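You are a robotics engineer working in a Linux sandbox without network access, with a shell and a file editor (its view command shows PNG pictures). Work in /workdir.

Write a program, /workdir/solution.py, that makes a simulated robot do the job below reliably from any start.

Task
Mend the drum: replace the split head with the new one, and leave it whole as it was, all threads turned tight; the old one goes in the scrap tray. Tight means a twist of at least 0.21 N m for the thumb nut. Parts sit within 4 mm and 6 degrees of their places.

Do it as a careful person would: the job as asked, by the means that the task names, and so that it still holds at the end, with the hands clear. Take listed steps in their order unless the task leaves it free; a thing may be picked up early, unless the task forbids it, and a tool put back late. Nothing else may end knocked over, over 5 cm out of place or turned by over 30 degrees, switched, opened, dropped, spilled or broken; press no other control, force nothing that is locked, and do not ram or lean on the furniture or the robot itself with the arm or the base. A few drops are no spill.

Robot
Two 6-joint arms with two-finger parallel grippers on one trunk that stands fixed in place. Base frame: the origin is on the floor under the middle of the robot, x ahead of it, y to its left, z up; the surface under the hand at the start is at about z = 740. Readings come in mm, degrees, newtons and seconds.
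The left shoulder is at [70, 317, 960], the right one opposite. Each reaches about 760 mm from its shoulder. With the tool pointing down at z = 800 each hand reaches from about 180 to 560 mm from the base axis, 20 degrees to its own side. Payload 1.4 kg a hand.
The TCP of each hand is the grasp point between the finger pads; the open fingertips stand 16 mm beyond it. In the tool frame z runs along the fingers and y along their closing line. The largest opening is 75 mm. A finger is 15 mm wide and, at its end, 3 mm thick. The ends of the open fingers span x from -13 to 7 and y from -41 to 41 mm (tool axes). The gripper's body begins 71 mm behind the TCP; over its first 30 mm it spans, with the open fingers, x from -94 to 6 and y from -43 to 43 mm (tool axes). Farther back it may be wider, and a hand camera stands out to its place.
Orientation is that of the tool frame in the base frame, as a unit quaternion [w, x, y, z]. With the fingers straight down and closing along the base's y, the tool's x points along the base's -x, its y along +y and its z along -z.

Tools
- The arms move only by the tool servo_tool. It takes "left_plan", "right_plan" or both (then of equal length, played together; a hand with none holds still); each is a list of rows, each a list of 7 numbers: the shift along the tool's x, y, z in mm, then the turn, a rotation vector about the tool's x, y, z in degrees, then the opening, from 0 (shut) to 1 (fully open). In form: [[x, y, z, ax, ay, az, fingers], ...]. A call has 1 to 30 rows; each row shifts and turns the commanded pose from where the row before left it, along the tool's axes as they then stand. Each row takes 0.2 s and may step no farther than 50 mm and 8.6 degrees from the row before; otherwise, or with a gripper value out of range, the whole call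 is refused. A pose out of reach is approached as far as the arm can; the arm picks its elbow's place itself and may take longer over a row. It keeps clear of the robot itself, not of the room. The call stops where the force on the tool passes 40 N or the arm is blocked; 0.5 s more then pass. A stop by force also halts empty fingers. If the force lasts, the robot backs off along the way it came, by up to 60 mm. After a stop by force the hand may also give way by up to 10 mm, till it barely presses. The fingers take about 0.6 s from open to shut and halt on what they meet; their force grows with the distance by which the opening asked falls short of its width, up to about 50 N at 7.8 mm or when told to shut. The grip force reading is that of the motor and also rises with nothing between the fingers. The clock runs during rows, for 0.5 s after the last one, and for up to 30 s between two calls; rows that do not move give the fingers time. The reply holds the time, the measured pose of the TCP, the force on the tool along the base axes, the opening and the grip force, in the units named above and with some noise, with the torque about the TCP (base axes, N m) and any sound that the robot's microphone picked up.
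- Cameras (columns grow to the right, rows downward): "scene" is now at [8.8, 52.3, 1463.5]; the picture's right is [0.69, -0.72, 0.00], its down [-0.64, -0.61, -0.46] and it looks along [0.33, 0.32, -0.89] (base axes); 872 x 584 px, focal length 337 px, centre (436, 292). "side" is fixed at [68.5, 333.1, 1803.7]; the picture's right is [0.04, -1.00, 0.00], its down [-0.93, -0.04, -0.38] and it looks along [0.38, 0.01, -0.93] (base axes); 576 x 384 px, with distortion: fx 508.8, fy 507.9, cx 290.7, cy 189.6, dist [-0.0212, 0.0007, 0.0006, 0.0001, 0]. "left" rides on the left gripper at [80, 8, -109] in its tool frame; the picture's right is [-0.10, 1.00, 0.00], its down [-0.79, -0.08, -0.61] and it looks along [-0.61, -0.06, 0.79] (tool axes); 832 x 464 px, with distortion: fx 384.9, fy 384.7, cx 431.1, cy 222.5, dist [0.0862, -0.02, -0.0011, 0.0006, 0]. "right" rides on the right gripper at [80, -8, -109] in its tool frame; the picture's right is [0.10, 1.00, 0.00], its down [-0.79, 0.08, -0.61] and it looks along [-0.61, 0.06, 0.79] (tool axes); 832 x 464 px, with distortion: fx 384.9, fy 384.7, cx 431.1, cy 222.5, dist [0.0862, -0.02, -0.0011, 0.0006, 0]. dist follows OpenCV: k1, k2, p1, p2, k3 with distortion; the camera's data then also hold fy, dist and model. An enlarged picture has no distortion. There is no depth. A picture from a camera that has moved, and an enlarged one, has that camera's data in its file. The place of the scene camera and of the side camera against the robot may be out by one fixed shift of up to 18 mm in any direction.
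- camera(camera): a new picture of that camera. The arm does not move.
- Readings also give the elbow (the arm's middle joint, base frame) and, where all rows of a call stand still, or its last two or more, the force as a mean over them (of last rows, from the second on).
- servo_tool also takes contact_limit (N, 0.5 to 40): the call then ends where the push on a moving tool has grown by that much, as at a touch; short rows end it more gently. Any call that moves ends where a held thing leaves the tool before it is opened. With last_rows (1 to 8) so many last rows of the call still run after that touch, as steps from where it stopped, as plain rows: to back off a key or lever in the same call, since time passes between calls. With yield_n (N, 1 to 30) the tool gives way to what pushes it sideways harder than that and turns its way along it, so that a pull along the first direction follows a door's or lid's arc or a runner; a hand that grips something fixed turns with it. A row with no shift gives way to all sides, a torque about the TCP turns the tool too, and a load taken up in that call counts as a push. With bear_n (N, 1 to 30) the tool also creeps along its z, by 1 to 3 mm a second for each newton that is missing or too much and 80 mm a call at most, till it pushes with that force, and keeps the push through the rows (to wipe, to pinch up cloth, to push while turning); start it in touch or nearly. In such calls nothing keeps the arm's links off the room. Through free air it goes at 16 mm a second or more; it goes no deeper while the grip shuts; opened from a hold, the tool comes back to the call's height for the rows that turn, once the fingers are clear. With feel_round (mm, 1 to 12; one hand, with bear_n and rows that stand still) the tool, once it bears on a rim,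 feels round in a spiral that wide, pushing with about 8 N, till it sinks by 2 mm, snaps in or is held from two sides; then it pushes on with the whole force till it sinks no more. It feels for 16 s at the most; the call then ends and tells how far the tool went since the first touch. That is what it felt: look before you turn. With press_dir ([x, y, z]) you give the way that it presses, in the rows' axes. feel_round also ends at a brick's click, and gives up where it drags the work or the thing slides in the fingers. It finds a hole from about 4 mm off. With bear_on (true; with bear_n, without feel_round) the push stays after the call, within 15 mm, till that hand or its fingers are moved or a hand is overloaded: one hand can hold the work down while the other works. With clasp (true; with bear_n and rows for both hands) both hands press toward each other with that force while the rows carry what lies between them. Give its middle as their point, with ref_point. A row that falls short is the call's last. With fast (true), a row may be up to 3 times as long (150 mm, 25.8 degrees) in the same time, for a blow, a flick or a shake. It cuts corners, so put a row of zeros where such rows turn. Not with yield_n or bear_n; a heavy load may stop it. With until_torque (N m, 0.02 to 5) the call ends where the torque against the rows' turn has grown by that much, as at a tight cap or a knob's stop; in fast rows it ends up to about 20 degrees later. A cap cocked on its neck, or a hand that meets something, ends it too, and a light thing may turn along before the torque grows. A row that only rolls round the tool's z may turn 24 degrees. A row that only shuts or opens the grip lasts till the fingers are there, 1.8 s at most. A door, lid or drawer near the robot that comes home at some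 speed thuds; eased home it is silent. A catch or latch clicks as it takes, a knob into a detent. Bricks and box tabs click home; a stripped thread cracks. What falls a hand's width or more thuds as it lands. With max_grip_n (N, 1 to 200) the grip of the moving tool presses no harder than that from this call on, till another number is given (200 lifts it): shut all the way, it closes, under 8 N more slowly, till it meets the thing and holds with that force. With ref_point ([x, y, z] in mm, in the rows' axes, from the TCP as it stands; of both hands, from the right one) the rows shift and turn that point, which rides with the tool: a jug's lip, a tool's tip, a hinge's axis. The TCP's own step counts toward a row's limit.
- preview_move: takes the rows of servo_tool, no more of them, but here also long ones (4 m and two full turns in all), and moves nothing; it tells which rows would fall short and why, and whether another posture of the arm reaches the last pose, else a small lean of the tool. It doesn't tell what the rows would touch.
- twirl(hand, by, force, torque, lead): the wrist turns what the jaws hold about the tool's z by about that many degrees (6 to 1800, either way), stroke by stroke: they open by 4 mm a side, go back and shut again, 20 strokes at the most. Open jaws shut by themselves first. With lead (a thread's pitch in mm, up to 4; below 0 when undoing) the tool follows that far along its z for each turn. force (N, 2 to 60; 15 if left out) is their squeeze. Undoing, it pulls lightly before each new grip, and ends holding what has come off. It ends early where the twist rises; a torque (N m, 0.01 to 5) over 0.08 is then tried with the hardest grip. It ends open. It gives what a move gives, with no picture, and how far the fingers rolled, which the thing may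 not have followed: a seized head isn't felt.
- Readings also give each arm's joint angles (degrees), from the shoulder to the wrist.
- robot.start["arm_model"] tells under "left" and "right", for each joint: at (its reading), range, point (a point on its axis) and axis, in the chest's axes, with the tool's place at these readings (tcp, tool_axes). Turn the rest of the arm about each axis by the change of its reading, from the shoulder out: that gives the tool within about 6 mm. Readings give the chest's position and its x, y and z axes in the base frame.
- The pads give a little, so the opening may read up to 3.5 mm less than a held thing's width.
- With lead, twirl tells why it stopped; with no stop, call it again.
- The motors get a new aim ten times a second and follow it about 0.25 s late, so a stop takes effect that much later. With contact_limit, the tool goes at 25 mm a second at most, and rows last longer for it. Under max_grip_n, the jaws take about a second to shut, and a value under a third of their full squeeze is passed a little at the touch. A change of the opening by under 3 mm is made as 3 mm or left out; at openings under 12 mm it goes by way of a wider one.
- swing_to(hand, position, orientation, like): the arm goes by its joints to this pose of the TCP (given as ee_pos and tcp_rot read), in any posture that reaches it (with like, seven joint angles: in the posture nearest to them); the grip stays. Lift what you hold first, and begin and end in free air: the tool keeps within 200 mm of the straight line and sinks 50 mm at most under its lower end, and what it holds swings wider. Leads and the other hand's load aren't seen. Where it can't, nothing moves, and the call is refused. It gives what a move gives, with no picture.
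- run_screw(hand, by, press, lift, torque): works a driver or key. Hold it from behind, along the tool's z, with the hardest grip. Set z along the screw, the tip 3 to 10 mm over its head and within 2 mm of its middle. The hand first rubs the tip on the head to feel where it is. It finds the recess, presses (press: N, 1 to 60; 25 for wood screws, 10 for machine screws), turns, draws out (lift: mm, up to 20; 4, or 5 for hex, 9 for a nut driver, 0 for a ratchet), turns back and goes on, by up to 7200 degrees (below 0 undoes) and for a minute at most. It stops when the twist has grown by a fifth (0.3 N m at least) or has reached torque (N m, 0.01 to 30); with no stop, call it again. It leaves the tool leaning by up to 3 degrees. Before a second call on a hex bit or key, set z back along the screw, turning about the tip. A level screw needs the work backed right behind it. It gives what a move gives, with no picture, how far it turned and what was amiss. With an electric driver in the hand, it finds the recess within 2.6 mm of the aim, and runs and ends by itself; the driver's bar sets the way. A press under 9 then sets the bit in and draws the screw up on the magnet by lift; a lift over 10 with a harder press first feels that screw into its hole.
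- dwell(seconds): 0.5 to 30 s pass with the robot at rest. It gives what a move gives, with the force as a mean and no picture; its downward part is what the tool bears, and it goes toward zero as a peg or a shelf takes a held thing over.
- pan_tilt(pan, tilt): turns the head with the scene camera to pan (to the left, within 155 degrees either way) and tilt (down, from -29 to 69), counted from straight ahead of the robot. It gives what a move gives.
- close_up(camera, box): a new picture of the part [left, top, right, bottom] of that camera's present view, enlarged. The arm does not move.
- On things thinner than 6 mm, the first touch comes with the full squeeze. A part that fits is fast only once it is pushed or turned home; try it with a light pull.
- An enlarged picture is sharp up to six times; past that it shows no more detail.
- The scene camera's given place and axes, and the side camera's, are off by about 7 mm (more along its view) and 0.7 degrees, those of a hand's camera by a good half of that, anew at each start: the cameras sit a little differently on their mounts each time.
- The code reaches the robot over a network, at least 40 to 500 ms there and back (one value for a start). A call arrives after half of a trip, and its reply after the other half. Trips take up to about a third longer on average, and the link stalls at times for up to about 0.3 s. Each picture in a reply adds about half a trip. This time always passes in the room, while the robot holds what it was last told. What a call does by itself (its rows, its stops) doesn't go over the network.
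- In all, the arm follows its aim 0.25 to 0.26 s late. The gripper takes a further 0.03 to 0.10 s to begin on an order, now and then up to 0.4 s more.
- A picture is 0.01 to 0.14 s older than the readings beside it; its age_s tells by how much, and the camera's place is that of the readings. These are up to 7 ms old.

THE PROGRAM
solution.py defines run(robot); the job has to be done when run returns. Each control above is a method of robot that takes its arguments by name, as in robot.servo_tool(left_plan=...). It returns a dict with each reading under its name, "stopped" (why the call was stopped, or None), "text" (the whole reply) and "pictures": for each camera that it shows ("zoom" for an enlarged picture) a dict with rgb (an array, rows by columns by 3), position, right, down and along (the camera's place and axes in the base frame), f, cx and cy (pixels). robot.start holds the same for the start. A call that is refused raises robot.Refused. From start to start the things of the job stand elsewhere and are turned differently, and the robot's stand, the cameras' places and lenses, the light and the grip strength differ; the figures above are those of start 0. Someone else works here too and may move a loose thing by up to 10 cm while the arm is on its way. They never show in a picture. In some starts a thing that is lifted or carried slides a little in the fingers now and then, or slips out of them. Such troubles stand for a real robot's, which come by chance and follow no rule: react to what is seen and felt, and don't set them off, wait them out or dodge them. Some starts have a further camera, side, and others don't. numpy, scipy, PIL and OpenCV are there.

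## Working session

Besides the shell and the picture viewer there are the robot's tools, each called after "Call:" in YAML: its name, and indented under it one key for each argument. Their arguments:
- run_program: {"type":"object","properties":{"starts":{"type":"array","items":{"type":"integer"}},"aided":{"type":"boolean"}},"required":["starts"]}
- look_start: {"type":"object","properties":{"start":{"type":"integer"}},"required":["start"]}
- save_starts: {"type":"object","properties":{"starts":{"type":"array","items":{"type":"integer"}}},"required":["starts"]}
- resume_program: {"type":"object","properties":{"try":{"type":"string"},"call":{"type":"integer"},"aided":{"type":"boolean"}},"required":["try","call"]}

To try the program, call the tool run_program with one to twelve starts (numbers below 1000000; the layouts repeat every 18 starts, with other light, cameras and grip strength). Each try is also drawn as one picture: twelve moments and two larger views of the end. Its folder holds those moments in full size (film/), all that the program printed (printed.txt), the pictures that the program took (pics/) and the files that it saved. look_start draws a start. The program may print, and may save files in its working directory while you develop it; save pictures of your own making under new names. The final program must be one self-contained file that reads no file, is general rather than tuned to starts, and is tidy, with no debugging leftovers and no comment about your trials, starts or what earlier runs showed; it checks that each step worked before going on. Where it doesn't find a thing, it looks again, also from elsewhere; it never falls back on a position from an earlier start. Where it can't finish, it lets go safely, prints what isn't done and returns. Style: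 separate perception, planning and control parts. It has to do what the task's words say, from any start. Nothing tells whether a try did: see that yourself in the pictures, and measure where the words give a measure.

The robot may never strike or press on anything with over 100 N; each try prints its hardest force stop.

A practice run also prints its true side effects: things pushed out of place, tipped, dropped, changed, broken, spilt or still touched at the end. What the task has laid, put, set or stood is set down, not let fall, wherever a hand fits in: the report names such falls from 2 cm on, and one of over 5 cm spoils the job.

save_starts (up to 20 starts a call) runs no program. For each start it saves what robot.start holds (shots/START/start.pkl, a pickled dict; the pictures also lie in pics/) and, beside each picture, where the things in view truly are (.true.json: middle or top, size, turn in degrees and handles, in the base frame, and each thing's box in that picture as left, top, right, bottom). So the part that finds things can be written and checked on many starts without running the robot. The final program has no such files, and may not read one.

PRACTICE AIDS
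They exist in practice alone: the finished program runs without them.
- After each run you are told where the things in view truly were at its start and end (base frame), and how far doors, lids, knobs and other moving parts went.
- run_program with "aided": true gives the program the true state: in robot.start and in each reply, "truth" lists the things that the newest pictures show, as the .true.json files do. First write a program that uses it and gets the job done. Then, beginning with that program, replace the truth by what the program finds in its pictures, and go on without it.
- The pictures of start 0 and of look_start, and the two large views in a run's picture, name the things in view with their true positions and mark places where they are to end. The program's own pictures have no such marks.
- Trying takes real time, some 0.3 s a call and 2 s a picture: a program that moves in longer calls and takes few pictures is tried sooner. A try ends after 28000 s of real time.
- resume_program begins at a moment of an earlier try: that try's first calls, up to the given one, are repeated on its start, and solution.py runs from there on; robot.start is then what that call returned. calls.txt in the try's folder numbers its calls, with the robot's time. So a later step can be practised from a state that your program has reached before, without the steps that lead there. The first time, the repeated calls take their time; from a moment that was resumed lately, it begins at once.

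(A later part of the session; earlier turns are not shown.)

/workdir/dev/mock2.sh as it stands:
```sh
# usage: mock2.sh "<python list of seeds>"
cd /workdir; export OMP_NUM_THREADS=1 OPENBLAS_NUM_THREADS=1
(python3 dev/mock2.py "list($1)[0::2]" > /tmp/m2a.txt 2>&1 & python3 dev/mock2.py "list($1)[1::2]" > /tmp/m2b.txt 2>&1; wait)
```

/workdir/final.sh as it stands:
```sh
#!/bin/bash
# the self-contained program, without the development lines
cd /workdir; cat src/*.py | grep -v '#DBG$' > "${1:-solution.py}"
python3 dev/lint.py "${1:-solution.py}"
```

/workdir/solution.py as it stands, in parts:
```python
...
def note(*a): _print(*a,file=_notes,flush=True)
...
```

```bash
cd /workdir && (nohup bash dev/mock2.sh "[10000+s for s in range(240,264)]" >/dev/null 2>&1 &) ; diff -u old/src_039 src | head -300
```

```text
diff -u old/src_039/25_scene.py src/25_scene.py
--- old/src_039/25_scene.py	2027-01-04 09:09:40.391151715 +0000
+++ src/25_scene.py	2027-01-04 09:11:39.821759698 +0000
@@ -43,6 +43,11 @@
         return np.linalg.norm(cls.GRID - point[:2], axis=-1)
 
     @classmethod
+    def within(cls, corners):
+        cells = np.rint((corners - cls.CORNER)[:, ::-1] / cls.CELL).astype(np.int32)
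+        return cv2.fillConvexPoly(np.zeros(cls.CELLS, np.uint8), cells, 1) > 0
+
+    @classmethod
     def lookup(cls, image, P):
         i = np.clip(np.rint((np.asarray(P)[..., :2] - cls.CORNER) / cls.CELL).astype(int), 0, np.array(cls.CELLS) - 1)
         return image[i[..., 0], i[..., 1]]
@@ -176,7 +181,6 @@
     return whole & (distance_from(strange) > 12), convex_patch(largest_patch(pale, 60))
 
 
-def table_outline(table):
-    """Mask of the smallest rectangle round a table that is seen in part."""
-    corners = cv2.boxPoints(cv2.minAreaRect(cv2.findNonZero(table.astype(np.uint8))))
-    return cv2.fillConvexPoly(np.zeros(table.shape, np.uint8), np.rint(corners).astype(np.int32), 1) > 0
+def table_corners(table):
+    """Corners of the smallest rectangle round a table that is seen in part."""
+    return cv2.boxPoints(cv2.minAreaRect(TopView.GRID[table].astype(np.float32)))
diff -u old/src_039/40_world.py src/40_world.py
--- old/src_039/40_world.py	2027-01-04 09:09:40.391134155 +0000
+++ src/40_world.py	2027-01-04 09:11:39.819299016 +0000
@@ -26,7 +26,7 @@
     def __init__(self):
         self.estimator = Estimator()
         self.table = self.leaflet = None                    # top views of the distance to the edge of each
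-        self.surveyed = None                                # where the drum stood in those top views
+        self.corners = self.surveyed = None                 # where the table's corners and the drum are in those views
         self.fitted = dict(AS_FOUND)                        # name: pose in the drum's frame
         self.standing = {}                                  # name: pose in the frame of its place on the table
         self.lost = {}                                      # name: pose at which it was last known
@@ -112,21 +112,23 @@
         self.stand(name, levelled(T, TABLE + level) if flat else T)
 
     def vacant(self, name, middle):
-        """Whether a lost part can have its middle at a point: off the leaflet, and not in the place of a like part."""
+        """Whether a lost part can have its middle at a point: over the table, off the leaflet, and apart from like parts."""
         like = [other for other in (*self.standing, *(set(self.fitted) & set(NUTS)))
                 if other != name and not isinstance(SHAPES[other], Block) and (other in NUTS) == (name in NUTS)]
-        return (TopView.lookup(self.leaflet, self.on_map(middle)) > 0
+        point = self.on_map(middle)
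+        return (cv2.pointPolygonTest(self.corners, point[:2].tolist(), True) > -25 and TopView.lookup(self.leaflet, point) > 0
                 and all(np.linalg.norm(middle_of(SHAPES[other], self.pose(other)) - middle) > 24 for other in like))
 
     def possible(self, name, T, slack=12.0):
         """Whether a lost part can lie within some mm of a pose: in a vacant place, neither in the table nor in the shell,
-        and not in the air. A nut lies on the ground; a ring may lean on something, or lie level across it."""
+        and not in the air. What is aslant leans on something, and a ring may also lie level across it."""
         middle = middle_of(SHAPES[name], T)
         balls = np.vstack([rim_balls(SHAPES[name], T), [*middle, 0]])
         x, y, z = apply(inv(self.place("drum")), balls[:, :3]).T
         sunk = -np.minimum(z, corner_distance(np.hypot(x, y) - SHELL_RADIUS, z - SHELL_TOP)).min()
         if name in NUTS:
-            afloat = z.min() - self.ground(middle)
+            aslant = 25 < tilt_of(T) < 55 or 103 < tilt_of(T) < 160
+            afloat = max(z.min() - self.ground(middle), aslant * self.clearance(balls, ["table"]).min())
         else:
             props = balls[z > z.max() / 3] if tilt_of(T) > 6 else np.array([[*middle, 45]])
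             afloat = self.clearance(props, ["table"]).min(initial=z.max()) - 8
diff -u old/src_039/45_plans.py src/45_plans.py
--- old/src_039/45_plans.py	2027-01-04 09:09:40.391115265 +0000
+++ src/45_plans.py	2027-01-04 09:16:50.963110174 +0000
@@ -78,8 +78,9 @@
     """How freely a hand comes down on a loose nut; less so where the drum hides the nut from its camera, and where
     it has failed before. The table may be passed more closely than the things on it."""
     poses = np.array([pinch.pose(world.pose(name)) for pinch in pinches])
-    way = np.array([shift(z=rise) @ poses for rise in (30, 20, 10, 0)])
-    ease = np.minimum(reach.ease(way, NUT_WIDE, [name]), reach.room(reach.joints(way), NUT_WIDE, [name, "table"]) - 4).min(0)
+    way = np.array([shift(z=rise) @ poses for rise in (36, 24, 12, 0)])
+    room = reach.room(reach.joints(way), NUT_WIDE, [name, "table"])
+    ease = np.min([reach.ease(way, NUT_WIDE, [name]), room - 4, (room - 1) / 3], (0, 1))
     drum, to_drum = drum_shape(world.fitted), inv(world.place("drum"))
     nut = apply(to_drum @ world.pose(name), NUT.rim)
     for k in np.flatnonzero(ease > 4):
@@ -107,7 +108,7 @@
     turner = getattr(plan_strokes(world, reaches, i), "side", None)
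     for reach in sorted(reaches, key=lambda reach: reach.side != turner):
         line = heading(world.place(NUTS[i])[:3, 3] - reach.kin.base)
-        for lean in (16, 8, 24, 32, 0, -10):
+        for lean in (16, 8, 24, 32, 0, -10, 35):
             pinches = [Pinch(reach.side, line + aside, lean) for aside in ASIDE]
             ease = pinch_ease(world, reach, NUTS[i], pinches)
             if ease.max() > 3 and plan_slip(world, reach, i, inv(nut_grip(np.zeros(3), 0, lean)), 4) is not None:
@@ -208,13 +209,28 @@
             yield place, heading(poses[0][:, 1]) - 90
 
 
+def fetchable_first(world, reaches, i, options):
+    """Yields (place, azimuth) options for standing a held nut, first those from which an arm can bring it to its rod."""
+    others = []
+    for place, azimuth in itertools.islice(options, 12):
+        world.stand(NUTS[i], shift(*place))
+        pinch = plan_fetch(world, reaches, i)
+        world.remove(NUTS[i])
+        if pinch:
+            yield place, azimuth
+        else:
+            others.append((place, azimuth))
+    yield from others
+
+
 def roomy_spots(world, reach, shape, load_pose, tool):
-    """Yields, for one roomy place after another, the tool poses that set a held thing down tilted as at a given one."""
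+    """Yields, place by place and the roomy ones first, the tool poses that set a held thing down tilted as at a given one."""
     def grips(place):
         return [setting(shape, load_pose, turn(z=yaw) @ tool, place) for yaw in range(0, 360, 20)]
 
-    places = free_places(world, max(shape.radius + 15, 55), 50, (2 * tool[:3, 3] + reach.kin.base) / 3)
-    return (poses for _, poses in spots(reach, places, grips, NUT_WIDE))
+    for radius in (max(shape.radius + 15, 55), shape.radius + 10):
+        places = free_places(world, radius, 50, (2 * tool[:3, 3] + reach.kin.base) / 3)
+        yield from (poses for _, poses in spots(reach, places, grips, NUT_WIDE))
 
 
 def plan_laying(world, reaches, reach, name, load_pose, tool):
diff -u old/src_039/65_crew.py src/65_crew.py
--- old/src_039/65_crew.py	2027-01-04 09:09:40.391335855 +0000
+++ src/65_crew.py	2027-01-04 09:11:39.820482387 +0000
@@ -80,11 +80,12 @@
             raise Mishap("the drum, the new head and the tray are not all seen")
         round_things = [(drum, 118, 105), (head, 100, 47)]
         table, leaflet = map_table(pic, pic.pose, colours, round_things)
-        bounds = table_outline(table)
+        bounds = TopView.within(table_corners(table))
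         for pan in (35, -35):
             pic = self.overview(pan, 58)
             table |= bounds & map_table(pic, pic.pose, Colours(pic, pic.pose, drum), round_things)[0]
-        world.table, world.leaflet, world.surveyed = distance_from(~table), distance_from(leaflet), drum[:3, 3]
+        world.table, world.leaflet = distance_from(~table), distance_from(leaflet)
+        world.corners, world.surveyed = table_corners(table), drum[:3, 3]
         world.estimator.put("drum", drum, (20, 20, 2))
         world.estimator.put("tray", tray, (20, 20, 2))
         world.stand("new head", levelled(head, TABLE + NEW_HEAD_LEVEL), (20, 20, 2))
diff -u old/src_039/70_nuts.py src/70_nuts.py
--- old/src_039/70_nuts.py	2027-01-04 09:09:40.391188155 +0000
+++ src/70_nuts.py	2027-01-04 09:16:50.964437745 +0000
@@ -259,11 +259,14 @@
         self.eyes.check_load(arm)
         world.missed.clear()
 
-    def set_down(self):
+    def set_down(self, to_fetch=False):
         """Stand the held nut on the table, at another place if the hand is held back over the first.
         One that the hand cannot stand upright is laid down for a second pinch."""
         arm, world = self.crew.arm, self.world
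-        for place, azimuth in itertools.islice(nut_spots(world, arm.reach, arm.load_pose, world.rod(self.i), self.keep_out), 3):
+        options = nut_spots(world, arm.reach, arm.load_pose, world.rod(self.i), self.keep_out)
+        if to_fetch:
+            options = fetchable_first(world, self.crew.reaches, self.i, options)
+        for place, azimuth in itertools.islice(options, 3):
             note('  spot', place, round(azimuth), 'lean %.0f' % held_lean(arm.load_pose))  #DBG
             arm.travel(arm.joints(carrying(arm.load_pose, place + 20 * UP, azimuth)))
             self.eyes.check_load(arm)
@@ -319,7 +322,7 @@
             azimuth = plan_slip(world, crew.arm.reach, self.i, crew.arm.load_pose)
             if azimuth is not None:
                 return self.slip_on(azimuth)
-            self.set_down()
+            self.set_down(to_fetch=True)
         raise Mishap(f"the {self.name} cannot be brought to its rod")
 
     def slip_on(self, azimuth):
```

```bash
cd /workdir && bash final.sh /tmp/final_try.py && wc -l /tmp/final_try.py && sed -n 1,60p /tmp/final_try.py
```

```text
undefined []
unused defs []
unused names []
unused attrs []
  unused in hides {'eye'}
  unused in edges {'eye'}
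  unused in edges {'eye'}
  unused in edges {'eye'}
  unused in hides {'eye'}
3341 lines; 50 over 120; 2 over 130; longest 131
3340 /tmp/final_try.py
"""Replaces the split head of a small drum.

The scene camera finds the parts; the hands' cameras measure them again before every grip and, in doing so,
calibrate the arms. The thumb nuts and the hoop come off and are set down on the table, the split head goes in
the scrap tray, and the drum is put together with the new head and tightened crosswise.
"""

import collections
import contextlib
import copy
import itertools

import cv2
import numpy as np
from scipy.spatial.transform import Rotation

# ======================================================================================
# Geometry (mm and degrees; poses are 4 x 4 matrices)
# ======================================================================================

UP = np.array([0.0, 0.0, 1.0])


def unit(v):
    v = np.asarray(v, float)
    return v / np.linalg.norm(v)


def rotvec(v):
    return cv2.Rodrigues(np.radians(np.asarray(v, float)))[0]


def logrot(R):
    return Rotation.from_matrix(R).as_rotvec(degrees=True)


def ortho(R):
    u, _, vt = np.linalg.svd(R)
    return u @ vt


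def pose(R, p):
    T = np.eye(4)
    T[:3, :3], T[:3, 3] = R, p
    return T


def shift(x=0.0, y=0.0, z=0.0):
    return pose(np.eye(3), (x, y, z))


def turn(x=0.0, y=0.0, z=0.0):
    return pose(rotvec((x, y, z)), 0)


def upright(x, y, z, yaw=0.0):
    return pose(rotvec((0, 0, yaw)), (x, y, z))


def inv(T):
```

```bash
cd /workdir && grep -v '#DBG$' src/90_job.py src/80_heads.py -h
```

```text
# ======================================================================================
# The job as a whole
# ======================================================================================

class Job:
    """The steps of the repair. Each one starts from what the world holds, so it can be repeated after a mishap."""

    TRIES = 9

    def __init__(self, robot):
        self.crew = Crew(robot)
        self.world = self.crew.world
        self.setbacks = (Mishap, robot.Refused, ValueError, cv2.error)
        self.tightened = [0] * 4                        # how often each nut has been drawn up
        self.steps = [("find the parts", self.crew.survey),
                      ("take the thumb nuts off", self.remove_nuts),
                      ("take the hoop off", self.remove_hoop),
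                      ("put the split head in the scrap tray", self.scrap_old_head),
                      ("lay the new head on the shell", self.fit_new_head),
                      ("put the hoop back", self.fit_hoop),
                      ("put the thumb nuts back", self.fit_nuts),
                      ("tighten the thumb nuts", self.tighten_nuts),
                      ("leave the drum in its place", self.bring_drum_home),
                      ("see that all is in its place", self.check)]

    def nut_order(self, rods, crosswise=False):
        crew = self.crew
        order = plan_nut_order(self.world, crew.reaches, crew.arm and crew.arm.name, rods, crosswise)
        return sorted(order, key=lambda i: NUTS[i] != crew.load)

    def remove_nuts(self):
        crew, world = self.crew, self.world
        keep_out = later_room(world, crew.reaches, crew.eye)
        for i in self.nut_order([i for i, name in enumerate(NUTS) if not world.on_table(name)]):
            if NUTS[i] in world.fitted:
                NutWork(crew, i).take_off()
            NutCarry(crew, i, keep_out).stand()

    def remove_hoop(self):
        """A hoop that is held, or has fallen, so that it cannot be parked well goes back on the drum to be taken anew."""
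        crew, world = self.crew, self.world
        if crew.load:
            side, grip = crew.arm.name, inv(crew.arm.load_pose)
            cost, spot = plan_hoop_spot(world, crew.reaches, side, grip, crew.arm.tool)
        else:
            cost, side, grip, spot = plan_hoop(world, crew.reaches, crew.eye)
        if spot is None or (cost > 200 and "hoop" not in world.fitted):
            self.fit_hoop()
            raise Mishap("there is no place for the hoop")
        if not crew.load:
            HoopWork(crew, side).take(grip)
        HoopWork(crew, side).set_down(spot)

    def pose_on_drum(self, name):
        """The pose in the drum's frame of a part that should lie on the drum."""
        T = self.crew.fitted_pose(name)
        if not near_seat(name, T):
            self.world.lose(name, self.world.pose(name))
            raise Mishap(f"the {name} is not seen on its seat")
        return T

    def seat_head(self, name):
        """See that a head lies level on the shell, pushing it over where it does not; returns whether it does."""
        for _ in range(4):
            T = self.pose_on_drum(name)
            if on_seat(name, T):
                return True
            nudge_head(self.crew, name, T)
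        return False

    def scrap_old_head(self):
        """Should the split head fall out of grasp, the drum is mended all the same, and the last check tells of it."""
        crew, world, name = self.crew, self.world, "old head"
        if name in world.fitted:
            self.seat_head(name)
        elif name in world.standing:
            if world.in_tray(name) or not plan_head_move(world, crew.reaches, name, "tray")[2]:
                return
        work = HeadWork(crew, name, "tray")
        work.take()
        work.leave_in_tray()
        if not crew.find(name):
            world.lose(name, world.pose(name))
            raise Mishap("the split head is not seen in the scrap tray")

    def fit_new_head(self):
        if "new head" not in self.world.fitted:
            work = HeadWork(self.crew, "new head", "drum")
            work.take()
            work.lay_on_shell()
        if not self.seat_head("new head"):
            raise Mishap("the new head does not lie level on the shell")

    def fit_hoop(self):
        crew, world = self.crew, self.world
        for _ in range(4):
            if "hoop" in world.fitted and on_seat("hoop", self.pose_on_drum("hoop")):
                return
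            if not crew.load:
                side, grip = needed(plan_hoop_take(world, crew.reaches, crew.eye), "no arm can take the hoop")
                HoopWork(crew, side).take(grip)
            quarter = plan_hoop_quarter(world, crew.arm.reach, inv(crew.arm.load_pose), crew.eye)
            HoopWork(crew, crew.arm.name).put_on(quarter)
        raise Mishap("the hoop does not lie level on the head")

    def fit_nuts(self):
        world = self.world
        down = NUT_SEAT + NutWork.SLACK + 0.1
        rods = [i for i, name in enumerate(NUTS) if name not in world.fitted or world.fitted[name][2, 3] > down]
        for i in self.nut_order(rods):
            if NUTS[i] not in world.fitted:
                NutCarry(self.crew, i).fetch()
            NutWork(self.crew, i).run_down()

    def tighten_nuts(self):
        """Three times round, crosswise, since each nut eases its neighbours as it draws the hoop down."""
        for done, turn_on in enumerate((NutWork.snug, NutWork.prove, NutWork.tighten)):
            for i in self.nut_order([i for i in range(4) if self.tightened[i] == done], crosswise=True):
                turn_on(NutWork(self.crew, i))
                self.tightened[i] += 1

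    def bring_drum_home(self):
        crew, world = self.crew, self.world
        for _ in range(4):
            if not crew.find("drum"):
                raise Mishap("the drum is not seen")
            if world.share_astray() < 0.6:
                return
            side, grip = needed(plan_hoop_take(world, crew.reaches, crew.eye), "no arm can take the drum by its hoop")
            HoopWork(crew, side).slide_home(grip)
        if world.share_astray() > 0.95:
            raise Unfinished("the drum has crept from its place")

    def check(self):
        for name in ("hoop", *NUTS):
            if not any(on_seat(name, self.crew.fitted_pose(name)) for _ in range(2)):
                raise Unfinished(f"the {name} is not seen on its seat")
        if not self.world.in_tray("old head"):
            raise Unfinished("the split head does not lie in the scrap tray")

    def persist(self, step):
        """Carry a step out, looking again and repeating it after each mishap."""
        mishaps, trouble = collections.Counter(), None
        while max(mishaps.values(), default=0) < self.TRIES:
            try:
                if trouble and self.crew.arm:
                    self.crew.recover()
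                return step()
            except self.setbacks as mishap:
                trouble = str(mishap)
                mishaps[len(self.world.fitted), sum(self.tightened)] += 1
                print(f"Trying again: {trouble}")
        raise Unfinished(trouble)

    def withdraw(self):
        """Set down what is held and take the hands clear, as far as that can be done."""
        crew = self.crew
        for _ in range(3):
            try:
                if crew.load:
                    crew.put_aside()
                if crew.arm and not crew.load:
                    crew.arm.back_off()
                    crew.park(crew.arm)
                return
            except self.setbacks as mishap:
                print(f"While withdrawing: {mishap}")

    def do(self):
        while self.steps:
            try:
                self.persist(self.steps[0][1])
            except Unfinished as reason:
                self.withdraw()
                print(f"Stopped because {reason}. Not done: {', '.join(text for text, _ in self.steps)}.")
                return
            del self.steps[0]
        self.withdraw()
        print("The drum is mended.")


def run(robot):
    Job(robot).do()


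# ======================================================================================
# The job: the heads
# ======================================================================================

class HeadWork:
    """Carries a head by its edge, with the hand coming from the side."""

    def __init__(self, crew, name, target):
        self.world, self.eyes, self.name = crew.world, crew.eyes, name
        self.source = source = "drum" if name in self.world.fitted else name
        if crew.load:
            roll = 90 if crew.arm.load_pose[1, 2] * tool_turn(0, 90, 90)[2, 1] > 0 else -90
            self.taking = self.leaving = plan_side_grip(self.world, crew.arm.reach.holding(), roll, target)[1]
        else:
            _, self.taking, self.leaving = plan_head_move(self.world, crew.reaches, source, target)
        if self.leaving is None:
            raise Mishap(f"no arm can carry the {name} to the {target}")
        fresh = self.leaving.side not in crew.calibrated
        self.arm = crew.take_arm(self.leaving.side)
        if fresh and not crew.load:
            _, *grips = plan_head_move(self.world, [self.arm.reach], source, target)
            self.taking, self.leaving = grips if grips[1] else (self.taking, self.leaving)

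    def enter(self, depth):
        """Bring the open fingers round the head's edge; returns where that edge is."""
        arm, grip = self.arm, self.taking

        def edge(rise=0.0):
            return grip.edge(self.world.pose(self.name)[:3, 3]) + rise * grip.up
        arm.travel(arm.joints(grip.pose(edge(25), -25, HEAD_CLEAR)), HEAD_CLEAR)
        self.eyes.confirm(arm, self.source)
        arm.glide(grip.pose(edge(-4), -20, HEAD_CLEAR), step=6, free=True)
        self.eyes.look(arm, self.source, doubts=Eyes.DOUBTS[:2])
        T = grip.pose(edge(-4), depth, HEAD_CLEAR)
        arm.glide(T, step=4)
        if np.linalg.norm(arm.miss(T)) > 9:
            raise Mishap(f"the fingers did not get round the {self.name}")
        return edge()

    def lift(self, depth, rise, drift=(0, 0, 0)):
        """Close on the head, which then lies flat between the pads, and raise it."""
        arm, flat = self.arm, SideGrip(self.arm.name, self.taking.roll, 0, 0)
        arm.grip(0)
        by_ring = arm.width < HEAD_HEIGHT - 5
        arm.hold(self.name, inv(flat.pose(flat.edge(np.zeros(3)), *((5, arm.width + 1) if by_ring else (depth, HEAD_HEIGHT)))))
        self.world.remove(self.name)
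        arm.hoist(rise, 6, drift, free=True)
        self.eyes.check_load(arm)

    def tilted(self, edge, lever, more=0.0):
        """Where the near edge is once the head, hinged so far ahead of it, lies along the fingers."""
        tilt = np.radians(self.taking.pitch + more)
        return edge + lever * (np.sin(tilt) * self.taking.up + (1 - np.cos(tilt)) * self.taking.ahead)

    def take_from_shell(self):
        """Tilt the head up on the lower finger until it lies along the fingers, and only then close them."""
        arm, grip = self.arm, self.taking
        edge = self.enter(SHALLOW - 1)
        self.world.touch()
        arm.glide(grip.pose(edge + 20 * UP, SHALLOW, HEAD_CLEAR), step=4)
        arm.glide(grip.pose(self.tilted(edge, HEAD_RADIUS + SHELL_RADIUS, 1), SHALLOW + 5, HEAD_HEIGHT), step=4)
        self.lift(SHALLOW + 3, 40, 3 * grip.ahead)

    def take_up(self):
        """Likewise for a head whose edge stands free: on its rest, or where it has fallen askew."""
        arm, world, grip = self.arm, self.world, self.taking
        q = plan_view(arm.reach, arm.mount, middle_of(HEAD, world.pose(self.name)), 0, 280, 40)
        if q is not None:
            arm.travel(q, Arm.FULL_WIDTH)
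            self.eyes.confirm(arm, self.name)
        edge = self.enter(DEEP)
        if "rest" not in world.standing and self.name == "new head":
            world.stand("rest", world.place(self.name))
        arm.glide(grip.pose(self.tilted(edge, 125), DEEP, HEAD_HEIGHT), step=4)
        self.lift(DEEP, 45)

    def take(self):
        if self.source == "drum":
            self.take_from_shell()
        elif not self.arm.load:
            self.take_up()

    def open(self):
        """Let the held head down on the lower finger."""
        self.arm.unload()
        self.arm.grip(24)
        self.arm.grip(HEAD_CLEAR)

    def leave_in_tray(self):
        """Stand the far edge on the tray's floor, then lower the near edge on the lower finger."""
        arm, world, grip = self.arm, self.world, self.leaving

        def touching():
            T = grip.pose(tray_edge(world, grip), SHALLOW, HEAD_HEIGHT)
            return shift(z=TABLE + TRAY_FLOOR - apply(T @ arm.load_pose, HEAD.rim)[:, 2].min()) @ T
        self.eyes.look(self.eyes.scene, "tray")
        arm.travel(arm.joints(shift(z=35) @ touching()))
        self.eyes.check_load(arm)
        self.eyes.confirm(arm, "tray")
        arm.glide(shift(z=-5) @ touching(), step=5)
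        edge, rises = tray_edge(world, grip), np.arange(10.0, 30, 3)
        self.open()
        free = arm.reach.ease([grip.pose(edge + rise * UP, SHALLOW, HEAD_CLEAR) for rise in rises], HEAD_CLEAR) > 3
        rise = rises[np.argmax(free)] if free.any() else rises[-1]
        world.stand(self.name, shift(*(edge + HEAD_RADIUS * grip.ahead)), (8, 8, 1))
        arm.glide(grip.pose(edge + rise * UP, SHALLOW, HEAD_CLEAR), step=5)
        arm.glide(grip.pose(edge + (rise + 4) * UP, -12, HEAD_CLEAR), step=4)
        arm.glide(grip.pose(edge + 70 * UP, -12, HEAD_CLEAR), step=10)

    def lay_on_shell(self):
        """Hook the far side of the collar over the shell, then let the near side down on the lower finger."""
        arm, world, grip = self.arm, self.world, self.leaving

        def hooking(beyond, above):
            """The tool pose that has the collar's far lip so far beyond and above the shell's far rim."""
            lying = grip.turn @ arm.load_pose
            lip = apply(lying, SHELL_RADIUS * unit((grip.ahead @ lying[:3, :3]) * [1, 1, 0]))
            return shift(*(world.place("drum", SHELL_TOP + above)[:3, 3] + (SHELL_RADIUS + beyond) * grip.ahead - lip)) @ grip.turn
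        self.eyes.look(self.eyes.scene, "drum")
        arm.travel(arm.joints(hooking(4, 35)))
        for above in (10, -10):
            self.eyes.check_load(arm)
            self.eyes.look(arm, "drum", doubts=Eyes.DOUBTS[:2])
            self.eyes.sight(arm)
            arm.glide(hooking(4, above), step=4)
        arm.glide(hooking(-5, -13), step=2)
        world.touch()
        world.fitted[self.name] = SEATS[self.name]
        edge, across = grip.edge(world.place("drum", HEAD_SEAT)[:3, 3]), np.cross(UP, grip.ahead)
        edge += across * ((hooking(0, 0)[:3, 3] - edge) @ across)
        self.open()
        for rise, depth, step in ((SHELL_TOP - HEAD_SEAT + 6, 5, 4), (-3, 3, 3), (-3, -20, 5), (30, -25, 10)):
            arm.glide(grip.pose(edge + rise * UP, depth, HEAD_CLEAR), step=step)


def nudge_head(crew, name, T):
    """Push a head that lies askew on the shell, with the pose T in the drum's frame, toward its seat."""
    world = crew.world
    side, (high, clear, centred) = needed(plan_nudge(world, crew.reaches, crew.arm.name, T), f"no finger can push the {name} over")
    world.fitted[name] = T
    arm = crew.take_arm(side)
    arm.travel(arm.joints(world.place("drum") @ high), 0)
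    crew.eyes.confirm(arm, "drum")
    arm.settle(world.place("drum") @ clear, 8, free=True)
    arm.glide(world.place("drum") @ centred, step=2)
    world.touch()
    world.fitted[name] = SEATS[name]
    for stop in (clear, high):
        arm.glide(world.place("drum") @ stop, step=8)
```

```bash
cd /workdir && grep -v '#DBG$' src/70_nuts.py -h
```

```text
# ======================================================================================
# The job: thumb nuts
# ======================================================================================

KNOB_FIRM, KNOB_HARD = 24.0, 18.0       # openings asked of fingers that hold a knob, and that tighten it


class NutWork:
    """Turns the thumb nut of one rod in strokes about its own axis."""

    HOVER = 13.0        # rise of the hand at which the fingers pass over the knob
    LOWEST = 2.5        # a nut nearer to its seat than this is taken higher up, so that the fingers pass over the hoop
    RELEASE = 6.0       # turns over its seat at which a nut leaves the thread
    SLACK = 0.38        # turns over its seat at which a nut just clears the hoop

    # Twists in N m as the wrist reads them, which adds about 0.05 of its own friction.
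    BEARING, LEAST, SNUG, FULL = 0.17, 0.26, 0.34, 0.45

    def __init__(self, crew, i):
        self.world, self.eyes, self.i, self.name = crew.world, crew.eyes, i, NUTS[i]
        self.arm = crew.take_arm(needed(plan_strokes(self.world, crew.reaches, i), f"the {self.name} is out of reach").side)
        self.strokes = needed(plan_strokes(self.world, [self.arm.reach], i), f"the {self.name} is out of reach")
        self.azimuth = self.entry = self.strokes.middle     # of the hand now, and as it last went down round the knob
        self.leads, self.least_astray = {}, np.inf

    @property
    def undone(self):
        """Turns by which the nut stands over its seat."""
        return self.world.fitted[self.name][2, 3] - NUT_SEAT

    def grip_pose(self, azimuth, rise=0.0):
        return nut_grip(self.world.rod(self.i, NUT_SEAT + max(self.undone, self.LOWEST) + rise), azimuth, self.strokes.lean)

    def arc(self, azimuth, step, offset=np.zeros(3), rise=0.0, drift=np.zeros(3)):
        """Read joint values that carry the hand round the nut, and by a drift, and then rest."""
        shares = np.r_[gentle_shares(int(abs(azimuth - self.azimuth) / step) + 2), 1]
        poses = [shift(*(s * drift)) @ self.grip_pose(self.azimuth + s * (azimuth - self.azimuth), rise) for s in shares]
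        return list(self.arm.joints(np.array(poses) @ shift(*offset)))

    def approach(self, first, last):
        """Come over the nut and look at it from both ends of a stroke that will run from first to last."""
        self.arm.travel(self.arm.joints(self.grip_pose(last, self.HOVER + 10)), NUT_CLEAR)
        self.azimuth = last
        self.eyes.confirm(self.arm, "drum")
        self.swing((first + last) / 2)
        self.regrip(first)

    def let_go(self):
        """Open and raise the fingers over the knob; one that has caught on the hoop is turned back out."""
        arm, hover = self.arm, self.grip_pose(self.azimuth, self.HOVER)
        for more in (0, 7):
            arm.glide(shift(z=more) @ hover, opening=NUT_CLEAR, fast=True)
            if arm.miss(hover)[2] < 9:
                return
        arm.play(self.arc(self.entry, 6, rise=self.HOVER), KNOB_FIRM + 8)
        raise Mishap(f"the fingers did not come free of the {self.name}")

    def swing(self, azimuth):
        """Let go, go round over the knob, and look."""
        self.let_go()
        self.arm.play(self.arc(azimuth, 24, rise=self.HOVER), fast=True)
        self.azimuth = azimuth
        if not self.eyes.look(self.arm, "drum"):
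            raise Mishap("the drum is not seen under the hand")

    def regrip(self, azimuth):
        """Bring the open fingers round the knob where the next stroke begins."""
        self.swing(azimuth)
        self.entry = azimuth
        self.leads[azimuth] = self.arm.settle(self.grip_pose(azimuth), 7, self.leads.get(azimuth, np.zeros(3)))

    def homing(self, degrees):
        """A drift of the hand that draws a drum which has crept back toward its place, as long as that helps."""
        share = self.world.share_astray()
        self.least_astray = min(self.least_astray, share)
        if share > max(self.least_astray + 0.06, 0.4):
            return np.zeros(3)
        astray = self.world.rod(self.i, drum="home") - self.world.rod(self.i)
        distance = np.linalg.norm(astray) + 1e-9
        return astray / distance * np.clip(0.5 * (distance - 5), 0, 9) * min(abs(degrees) / 90, 1)

    def stroke(self, azimuth, step=None, press=0.0, opening=KNOB_FIRM, **options):
        """Close on the knob and turn it to an azimuth; returns whether a torque that was asked for ended that."""
        arm, start, asked = self.arm, self.arm.tool, azimuth - self.azimuth
        step = step or 24 - 0.4 * abs(self.strokes.lean)
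        offset = np.clip(arm.miss(self.grip_pose(self.azimuth)), (-3, 0, -3), (3, 0, 1.5))
        path = self.arc(azimuth, step, offset, drift=self.homing(asked) + (asked / 360 - press) * UP)
        try:
            twisted = arm.play(path, opening, fast=step > 8.5, **options)
        finally:
            turned = asked / 2 + wrap(heading(arm.tool[:, 1]) - heading(start[:, 1]) - asked / 2)
            self.azimuth += turned
            self.world.fitted[self.name] = rod_pose(self.i, NUT_SEAT + max(self.undone + turned / 360, 0))
            self.world.touch()
        if arm.width < KNOB_FIRM + 2:
            raise Mishap(f"the {self.name} is not between the fingers")
        return twisted

    def drum_yaw(self):
        """How far the drum stands turned from its place; it is looked at again if it has been touched."""
        if self.world.touched and not any(self.eyes.look(viewer, "drum") for viewer in (self.eyes.scene, self.arm)):
            raise Mishap("the drum is not seen")
        return heading(self.world.astray()[:, 0])

    # --- off

    def loosen(self):
        """Undo the first bit slowly, and see that the drum does not turn along."""
        before = self.drum_yaw()
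        self.stroke(self.azimuth + 25, step=4)
        along = self.drum_yaw() - before
        if along > 10:
            self.stroke(self.azimuth - along, step=4)
            raise Mishap(f"the drum turns along with the {self.name}")

    def run_up(self, undone):
        """Spin the nut up until it stands so many turns over its seat."""
        strokes = self.strokes
        while self.undone < undone - 0.07:
            if self.azimuth > strokes.hi - 20:
                self.regrip(strokes.lo)
            self.stroke(min(strokes.hi, self.azimuth + 360 * (undone - self.undone)))

    def take_off(self):
        strokes = self.strokes
        self.approach(strokes.lo, strokes.hi)
        if self.undone < 0.1:
            self.loosen()
        self.run_up(self.RELEASE - 0.1)
        half = min(strokes.span, 120) / 2
        for _ in range(8):
            self.regrip(strokes.middle - half)
            self.stroke(strokes.middle + half, step=10, press=-2.5, until_torque=self.LEAST)
            if self.lift_off():
                return
        raise Mishap(f"the {self.name} does not come off")

    def lift_off(self):
        """Draw the gripped nut off its rod; returns False if it still holds."""
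        arm, world, start, counted = self.arm, self.world, self.arm.tool, self.world.fitted[self.name]
        arm.relax()
        arm.glide(shift(z=13) @ start, step=3)
        if arm.tool[2, 3] - start[2, 3] > 6:
            arm.hold(self.name, inv(start) @ world.place("drum") @ rod_pose(self.i, NUT_SEAT + THREAD))
            world.remove(self.name)
            arm.glide(shift(z=30) @ start, step=8, free=True)
            self.eyes.check_load(arm)
            if self.eyes.look(arm, "drum"):
                return True
            arm.unload()
            world.fitted[self.name] = counted
        arm.glide(start, step=3)
        return False

    # --- on

    def run_down(self):
        """Spin the nut down until it just clears the hoop, which then cannot tip when another nut is drawn up."""
        strokes = self.strokes
        self.approach(strokes.hi, strokes.lo)
        while self.undone > self.SLACK + 0.06:
            if self.azimuth < strokes.lo + 20:
                self.regrip(strokes.hi)
            goal = max(strokes.lo, self.azimuth - 360 * (self.undone - self.SLACK))
            twisted = self.stroke(goal, press=2.5 * (self.undone > THREAD - 1), until_torque=self.LEAST)
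            if twisted and min(self.inch(-7), self.inch(-7)) > self.LEAST:
                self.world.fitted[self.name] = SEATS[self.name]
        self.swing(self.azimuth)

    def inch(self, degrees):
        """Turn the nut by a short step with the hardest grip; returns the twist that the step met."""
        if self.azimuth + degrees < self.strokes.lo:
            self.regrip(self.strokes.hi)
        self.stroke(self.azimuth + degrees, step=4, press=0.5, opening=KNOB_HARD)
        return -np.sign(degrees) * self.arm.torque[2]

    def draw_up(self, goal, steps=1):
        """Turn the nut on until the twist has kept to a goal for so many steps, the drum turns along or the fingers slip;
        returns the twist that was reached."""
        before, twists = self.drum_yaw(), [self.inch(-7)]
        while sum(twists[-steps:]) < steps * goal and sum(twist > self.LEAST for twist in twists[-8:]) < 8:
            if twists[-1] > self.BEARING and self.drum_yaw() < before - 2:
                break
            if len(twists) > 20 * THREAD:
                raise Mishap(f"the {self.name} does not meet its seat")
            twists.append(self.inch(-7 if twists[-1] > 0.7 * self.BEARING else -20))
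        self.arm.relax()
        self.world.fitted[self.name] = SEATS[self.name]
        return max(twists[-4:])

    def snug(self):
        """Draw the nut up lightly."""
        self.approach(self.strokes.hi, self.strokes.lo)
        self.draw_up(self.SNUG)
        self.swing(self.azimuth)

    def prove(self):
        """Draw the nut up, once a short turn back has shown that it bears on the hoop.
        One that has only jammed on its thread is undone by a turn first."""
        strokes = self.strokes
        self.approach(strokes.hi, strokes.lo)
        for attempt in range(6):
            self.draw_up(self.SNUG)
            if self.inch(8) > self.BEARING:
                self.draw_up(self.SNUG, 3)
                self.swing(self.azimuth)
                return
            self.run_up(1.0)
            self.regrip(strokes.hi - strokes.span * (attempt + 1) / 10)
        raise Mishap(f"the {self.name} does not bear on the hoop")

    def tighten(self):
        """Draw the nut up fully, with another grip where one gives out too soon."""
        strokes = self.strokes
        self.approach(strokes.hi, strokes.lo)
        for attempt in range(6):
            if self.draw_up(self.FULL, 3) > (self.SNUG if attempt < 3 else self.LEAST):
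                self.swing(self.azimuth)
                return
            self.regrip(strokes.hi - strokes.span * (attempt + 1) / 10)
        raise Mishap(f"the {self.name} does not get tight")


class NutCarry:
    """Carries the thumb nut of one rod to the table and back."""

    CLOSING = (33, 28.5, KNOB_FIRM, 19.5, 15, 8)    # the fingers shut by steps, so that the nut cannot shoot out

    def __init__(self, crew, i, keep_out=()):
        self.crew, self.world, self.eyes = crew, crew.world, crew.eyes
        self.i, self.name, self.keep_out = i, NUTS[i], keep_out

    def pick_up(self, pinch):
        arm, world = self.crew.take_arm(needed(pinch, f"the {self.name} is out of reach").side), self.world
        world.missed.append(pinch.pose(world.pose(self.name)))
        arm.travel(arm.joints(shift(z=30) @ world.missed[-1]), NUT_WIDE)
        tilt = tilt_of(world.pose(self.name))
        self.eyes.confirm(arm, self.name)
        nut = world.pose(self.name)
        if abs(tilt_of(nut) - tilt) > 20:
            raise Mishap(f"the {self.name} lies otherwise than it seemed")
        arm.settle(pinch.pose(nut), 8, free=True)
        arm.hold(self.name, pinch.held(inv(arm.tool) @ nut))
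        world.remove(self.name)
        for opening in self.CLOSING:
            arm.grip(opening)
            if arm.width > opening + 3:
                break
        arm.glide(shift(z=35) @ arm.tool, step=10, free=True)
        self.eyes.check_load(arm)
        world.missed.clear()

    def set_down(self, to_fetch=False):
        """Stand the held nut on the table, at another place if the hand is held back over the first.
        One that the hand cannot stand upright is laid down for a second pinch."""
        arm, world = self.crew.arm, self.world
        options = nut_spots(world, arm.reach, arm.load_pose, world.rod(self.i), self.keep_out)
        if to_fetch:
            options = fetchable_first(world, self.crew.reaches, self.i, options)
        for place, azimuth in itertools.islice(options, 3):
            arm.travel(arm.joints(carrying(arm.load_pose, place + 20 * UP, azimuth)))
            self.eyes.check_load(arm)
            if arm.lower(carrying(arm.load_pose, place, azimuth), early=7):
                return self.let_go()
            arm.back_off()
        return self.lay_down()

    def lay_down(self):
        arm = self.crew.arm
        T = needed(plan_laying(self.world, self.crew.reaches, arm.reach, self.name, arm.load_pose, arm.tool),
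                   f"there is no place for the {self.name}")
        arm.travel(arm.joints(shift(z=20) @ T))
        self.eyes.check_load(arm)
        arm.lower(T)
        self.let_go()

    def let_go(self):
        arm = self.crew.arm
        arm.relax()
        self.world.lay(self.name, nut_at_rest(arm.tool @ arm.load_pose))
        arm.unload()
        arm.grip(max(33, arm.width + 4))
        arm.glide(shift(z=30) @ arm.tool, step=10, opening=NUT_WIDE)
        self.eyes.confirm(arm, self.name)

    def righting(self):
        """A pinch toward standing the nut up. If there is none, the nut is first carried to a freer place."""
        world, reaches = self.world, self.crew.reaches
        if plan_righting(world, reaches, self.name)[1] is None:
            self.pick_up(plan_any_pinch(world, reaches, self.name))
            self.lay_down()
        return plan_righting(world, reaches, self.name)[1]

    def stand(self):
        """Leave the nut standing on the table; one that has fallen takes more than one move."""
        for _ in range(5):
            if self.world.on_table(self.name):
                return
            if not self.crew.load:
                self.pick_up(self.righting())
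            self.set_down()
        raise Mishap(f"the {self.name} does not stand")

    def fetch(self):
        """Bring the nut to its rod; it is set down and taken anew until it sits well enough in the fingers."""
        crew, world = self.crew, self.world
        for _ in range(5):
            if not crew.load:
                pinch = None if world.toppled(self.name) else plan_fetch(world, crew.reaches, self.i)
                self.pick_up(pinch or self.righting())
            azimuth = plan_slip(world, crew.arm.reach, self.i, crew.arm.load_pose)
            if azimuth is not None:
                return self.slip_on(azimuth)
            self.set_down(to_fetch=True)
        raise Mishap(f"the {self.name} cannot be brought to its rod")

    def slip_on(self, azimuth):
        """Lower the held nut over its rod and leave it there."""
        arm, world, lead = self.crew.arm, self.world, np.zeros(3)
        arm.travel(arm.joints(carrying(arm.load_pose, world.rod(self.i, ROD_TOP + 28), azimuth)))
        self.eyes.confirm(arm, "drum")
        for attempt in range(8):
            arm.glide(carrying(arm.load_pose, world.rod(self.i, ROD_TOP + 26) + lead, azimuth), step=6)
            self.eyes.look(arm, "drum")
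            tip = self.eyes.rod_tip(arm, self.i)

            def miss():
                return apply(arm.tool, arm.load_pose[:3, 3]) - tip
            for _ in range(3):
                T = carrying(arm.load_pose, tip + lead, azimuth)
                arm.glide(shift(z=-5) @ T, step=4)
                landing = miss()
                if landing[2] > -2.5:
                    arm.wind(shift(z=-5) @ T, 0, 1.5 + 0.2 * attempt, 2)
                arm.glide(shift(z=-12) @ T, step=4)
                world.touch()
                if miss()[2] < -4.5:
                    break
                lead = lead - landing * [0.7, 0.7, 0]
                arm.glide(shift(z=12) @ T, step=6)
            self.eyes.check_load(arm)
            if -11.5 < miss()[2] < -4.5 and np.hypot(*miss()[:2]) < 5:
                arm.relax()
                arm.unload()
                world.fitted[self.name] = rod_pose(self.i, NUT_SEAT + THREAD)
                arm.glide(shift(z=25) @ arm.tool, step=8, opening=NUT_CLEAR)
                return
        raise Mishap(f"the {self.name} does not go over its rod")
```

```bash
cd /workdir && for i in $(seq 1 57); do pgrep -f mock2.py >/dev/null || break; sleep 10; done; pgrep -f mock2.py; cat /tmp/m2a.txt /tmp/m2b.txt | wc -l; cat /tmp/m2a.txt /tmp/m2b.txt | awk 'NF>7' | cut -c1-200
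```

```text
24
```

```bash
cd /workdir && head -3 /tmp/m2a.txt && bash final.sh && grep -c "DBG\|note(" solution.py; grep -n "open(\|pickle\|imwrite\|truth" solution.py | head; cp -r src old/src_040; cp solution.py old/solution_040.py
```

```text
10240 L6 t 1812 cpu 35 rrrllhrrrllrrrrrrllrrr 
10242 L8 t 1879 cpu 45 rllllhrllllllrrllllllr 
10244 L10 t 1857 cpu 39 lllrlhrllllllrrllllllr 
undefined []
unused defs []
unused names []
unused attrs []
  unused in hides {'eye'}
  unused in edges {'eye'}
  unused in edges {'eye'}
  unused in edges {'eye'}
  unused in hides {'eye'}
3341 lines; 50 over 120; 2 over 130; longest 131
0
3089:    def open(self):
3108:        self.open()
3137:        self.open()
```

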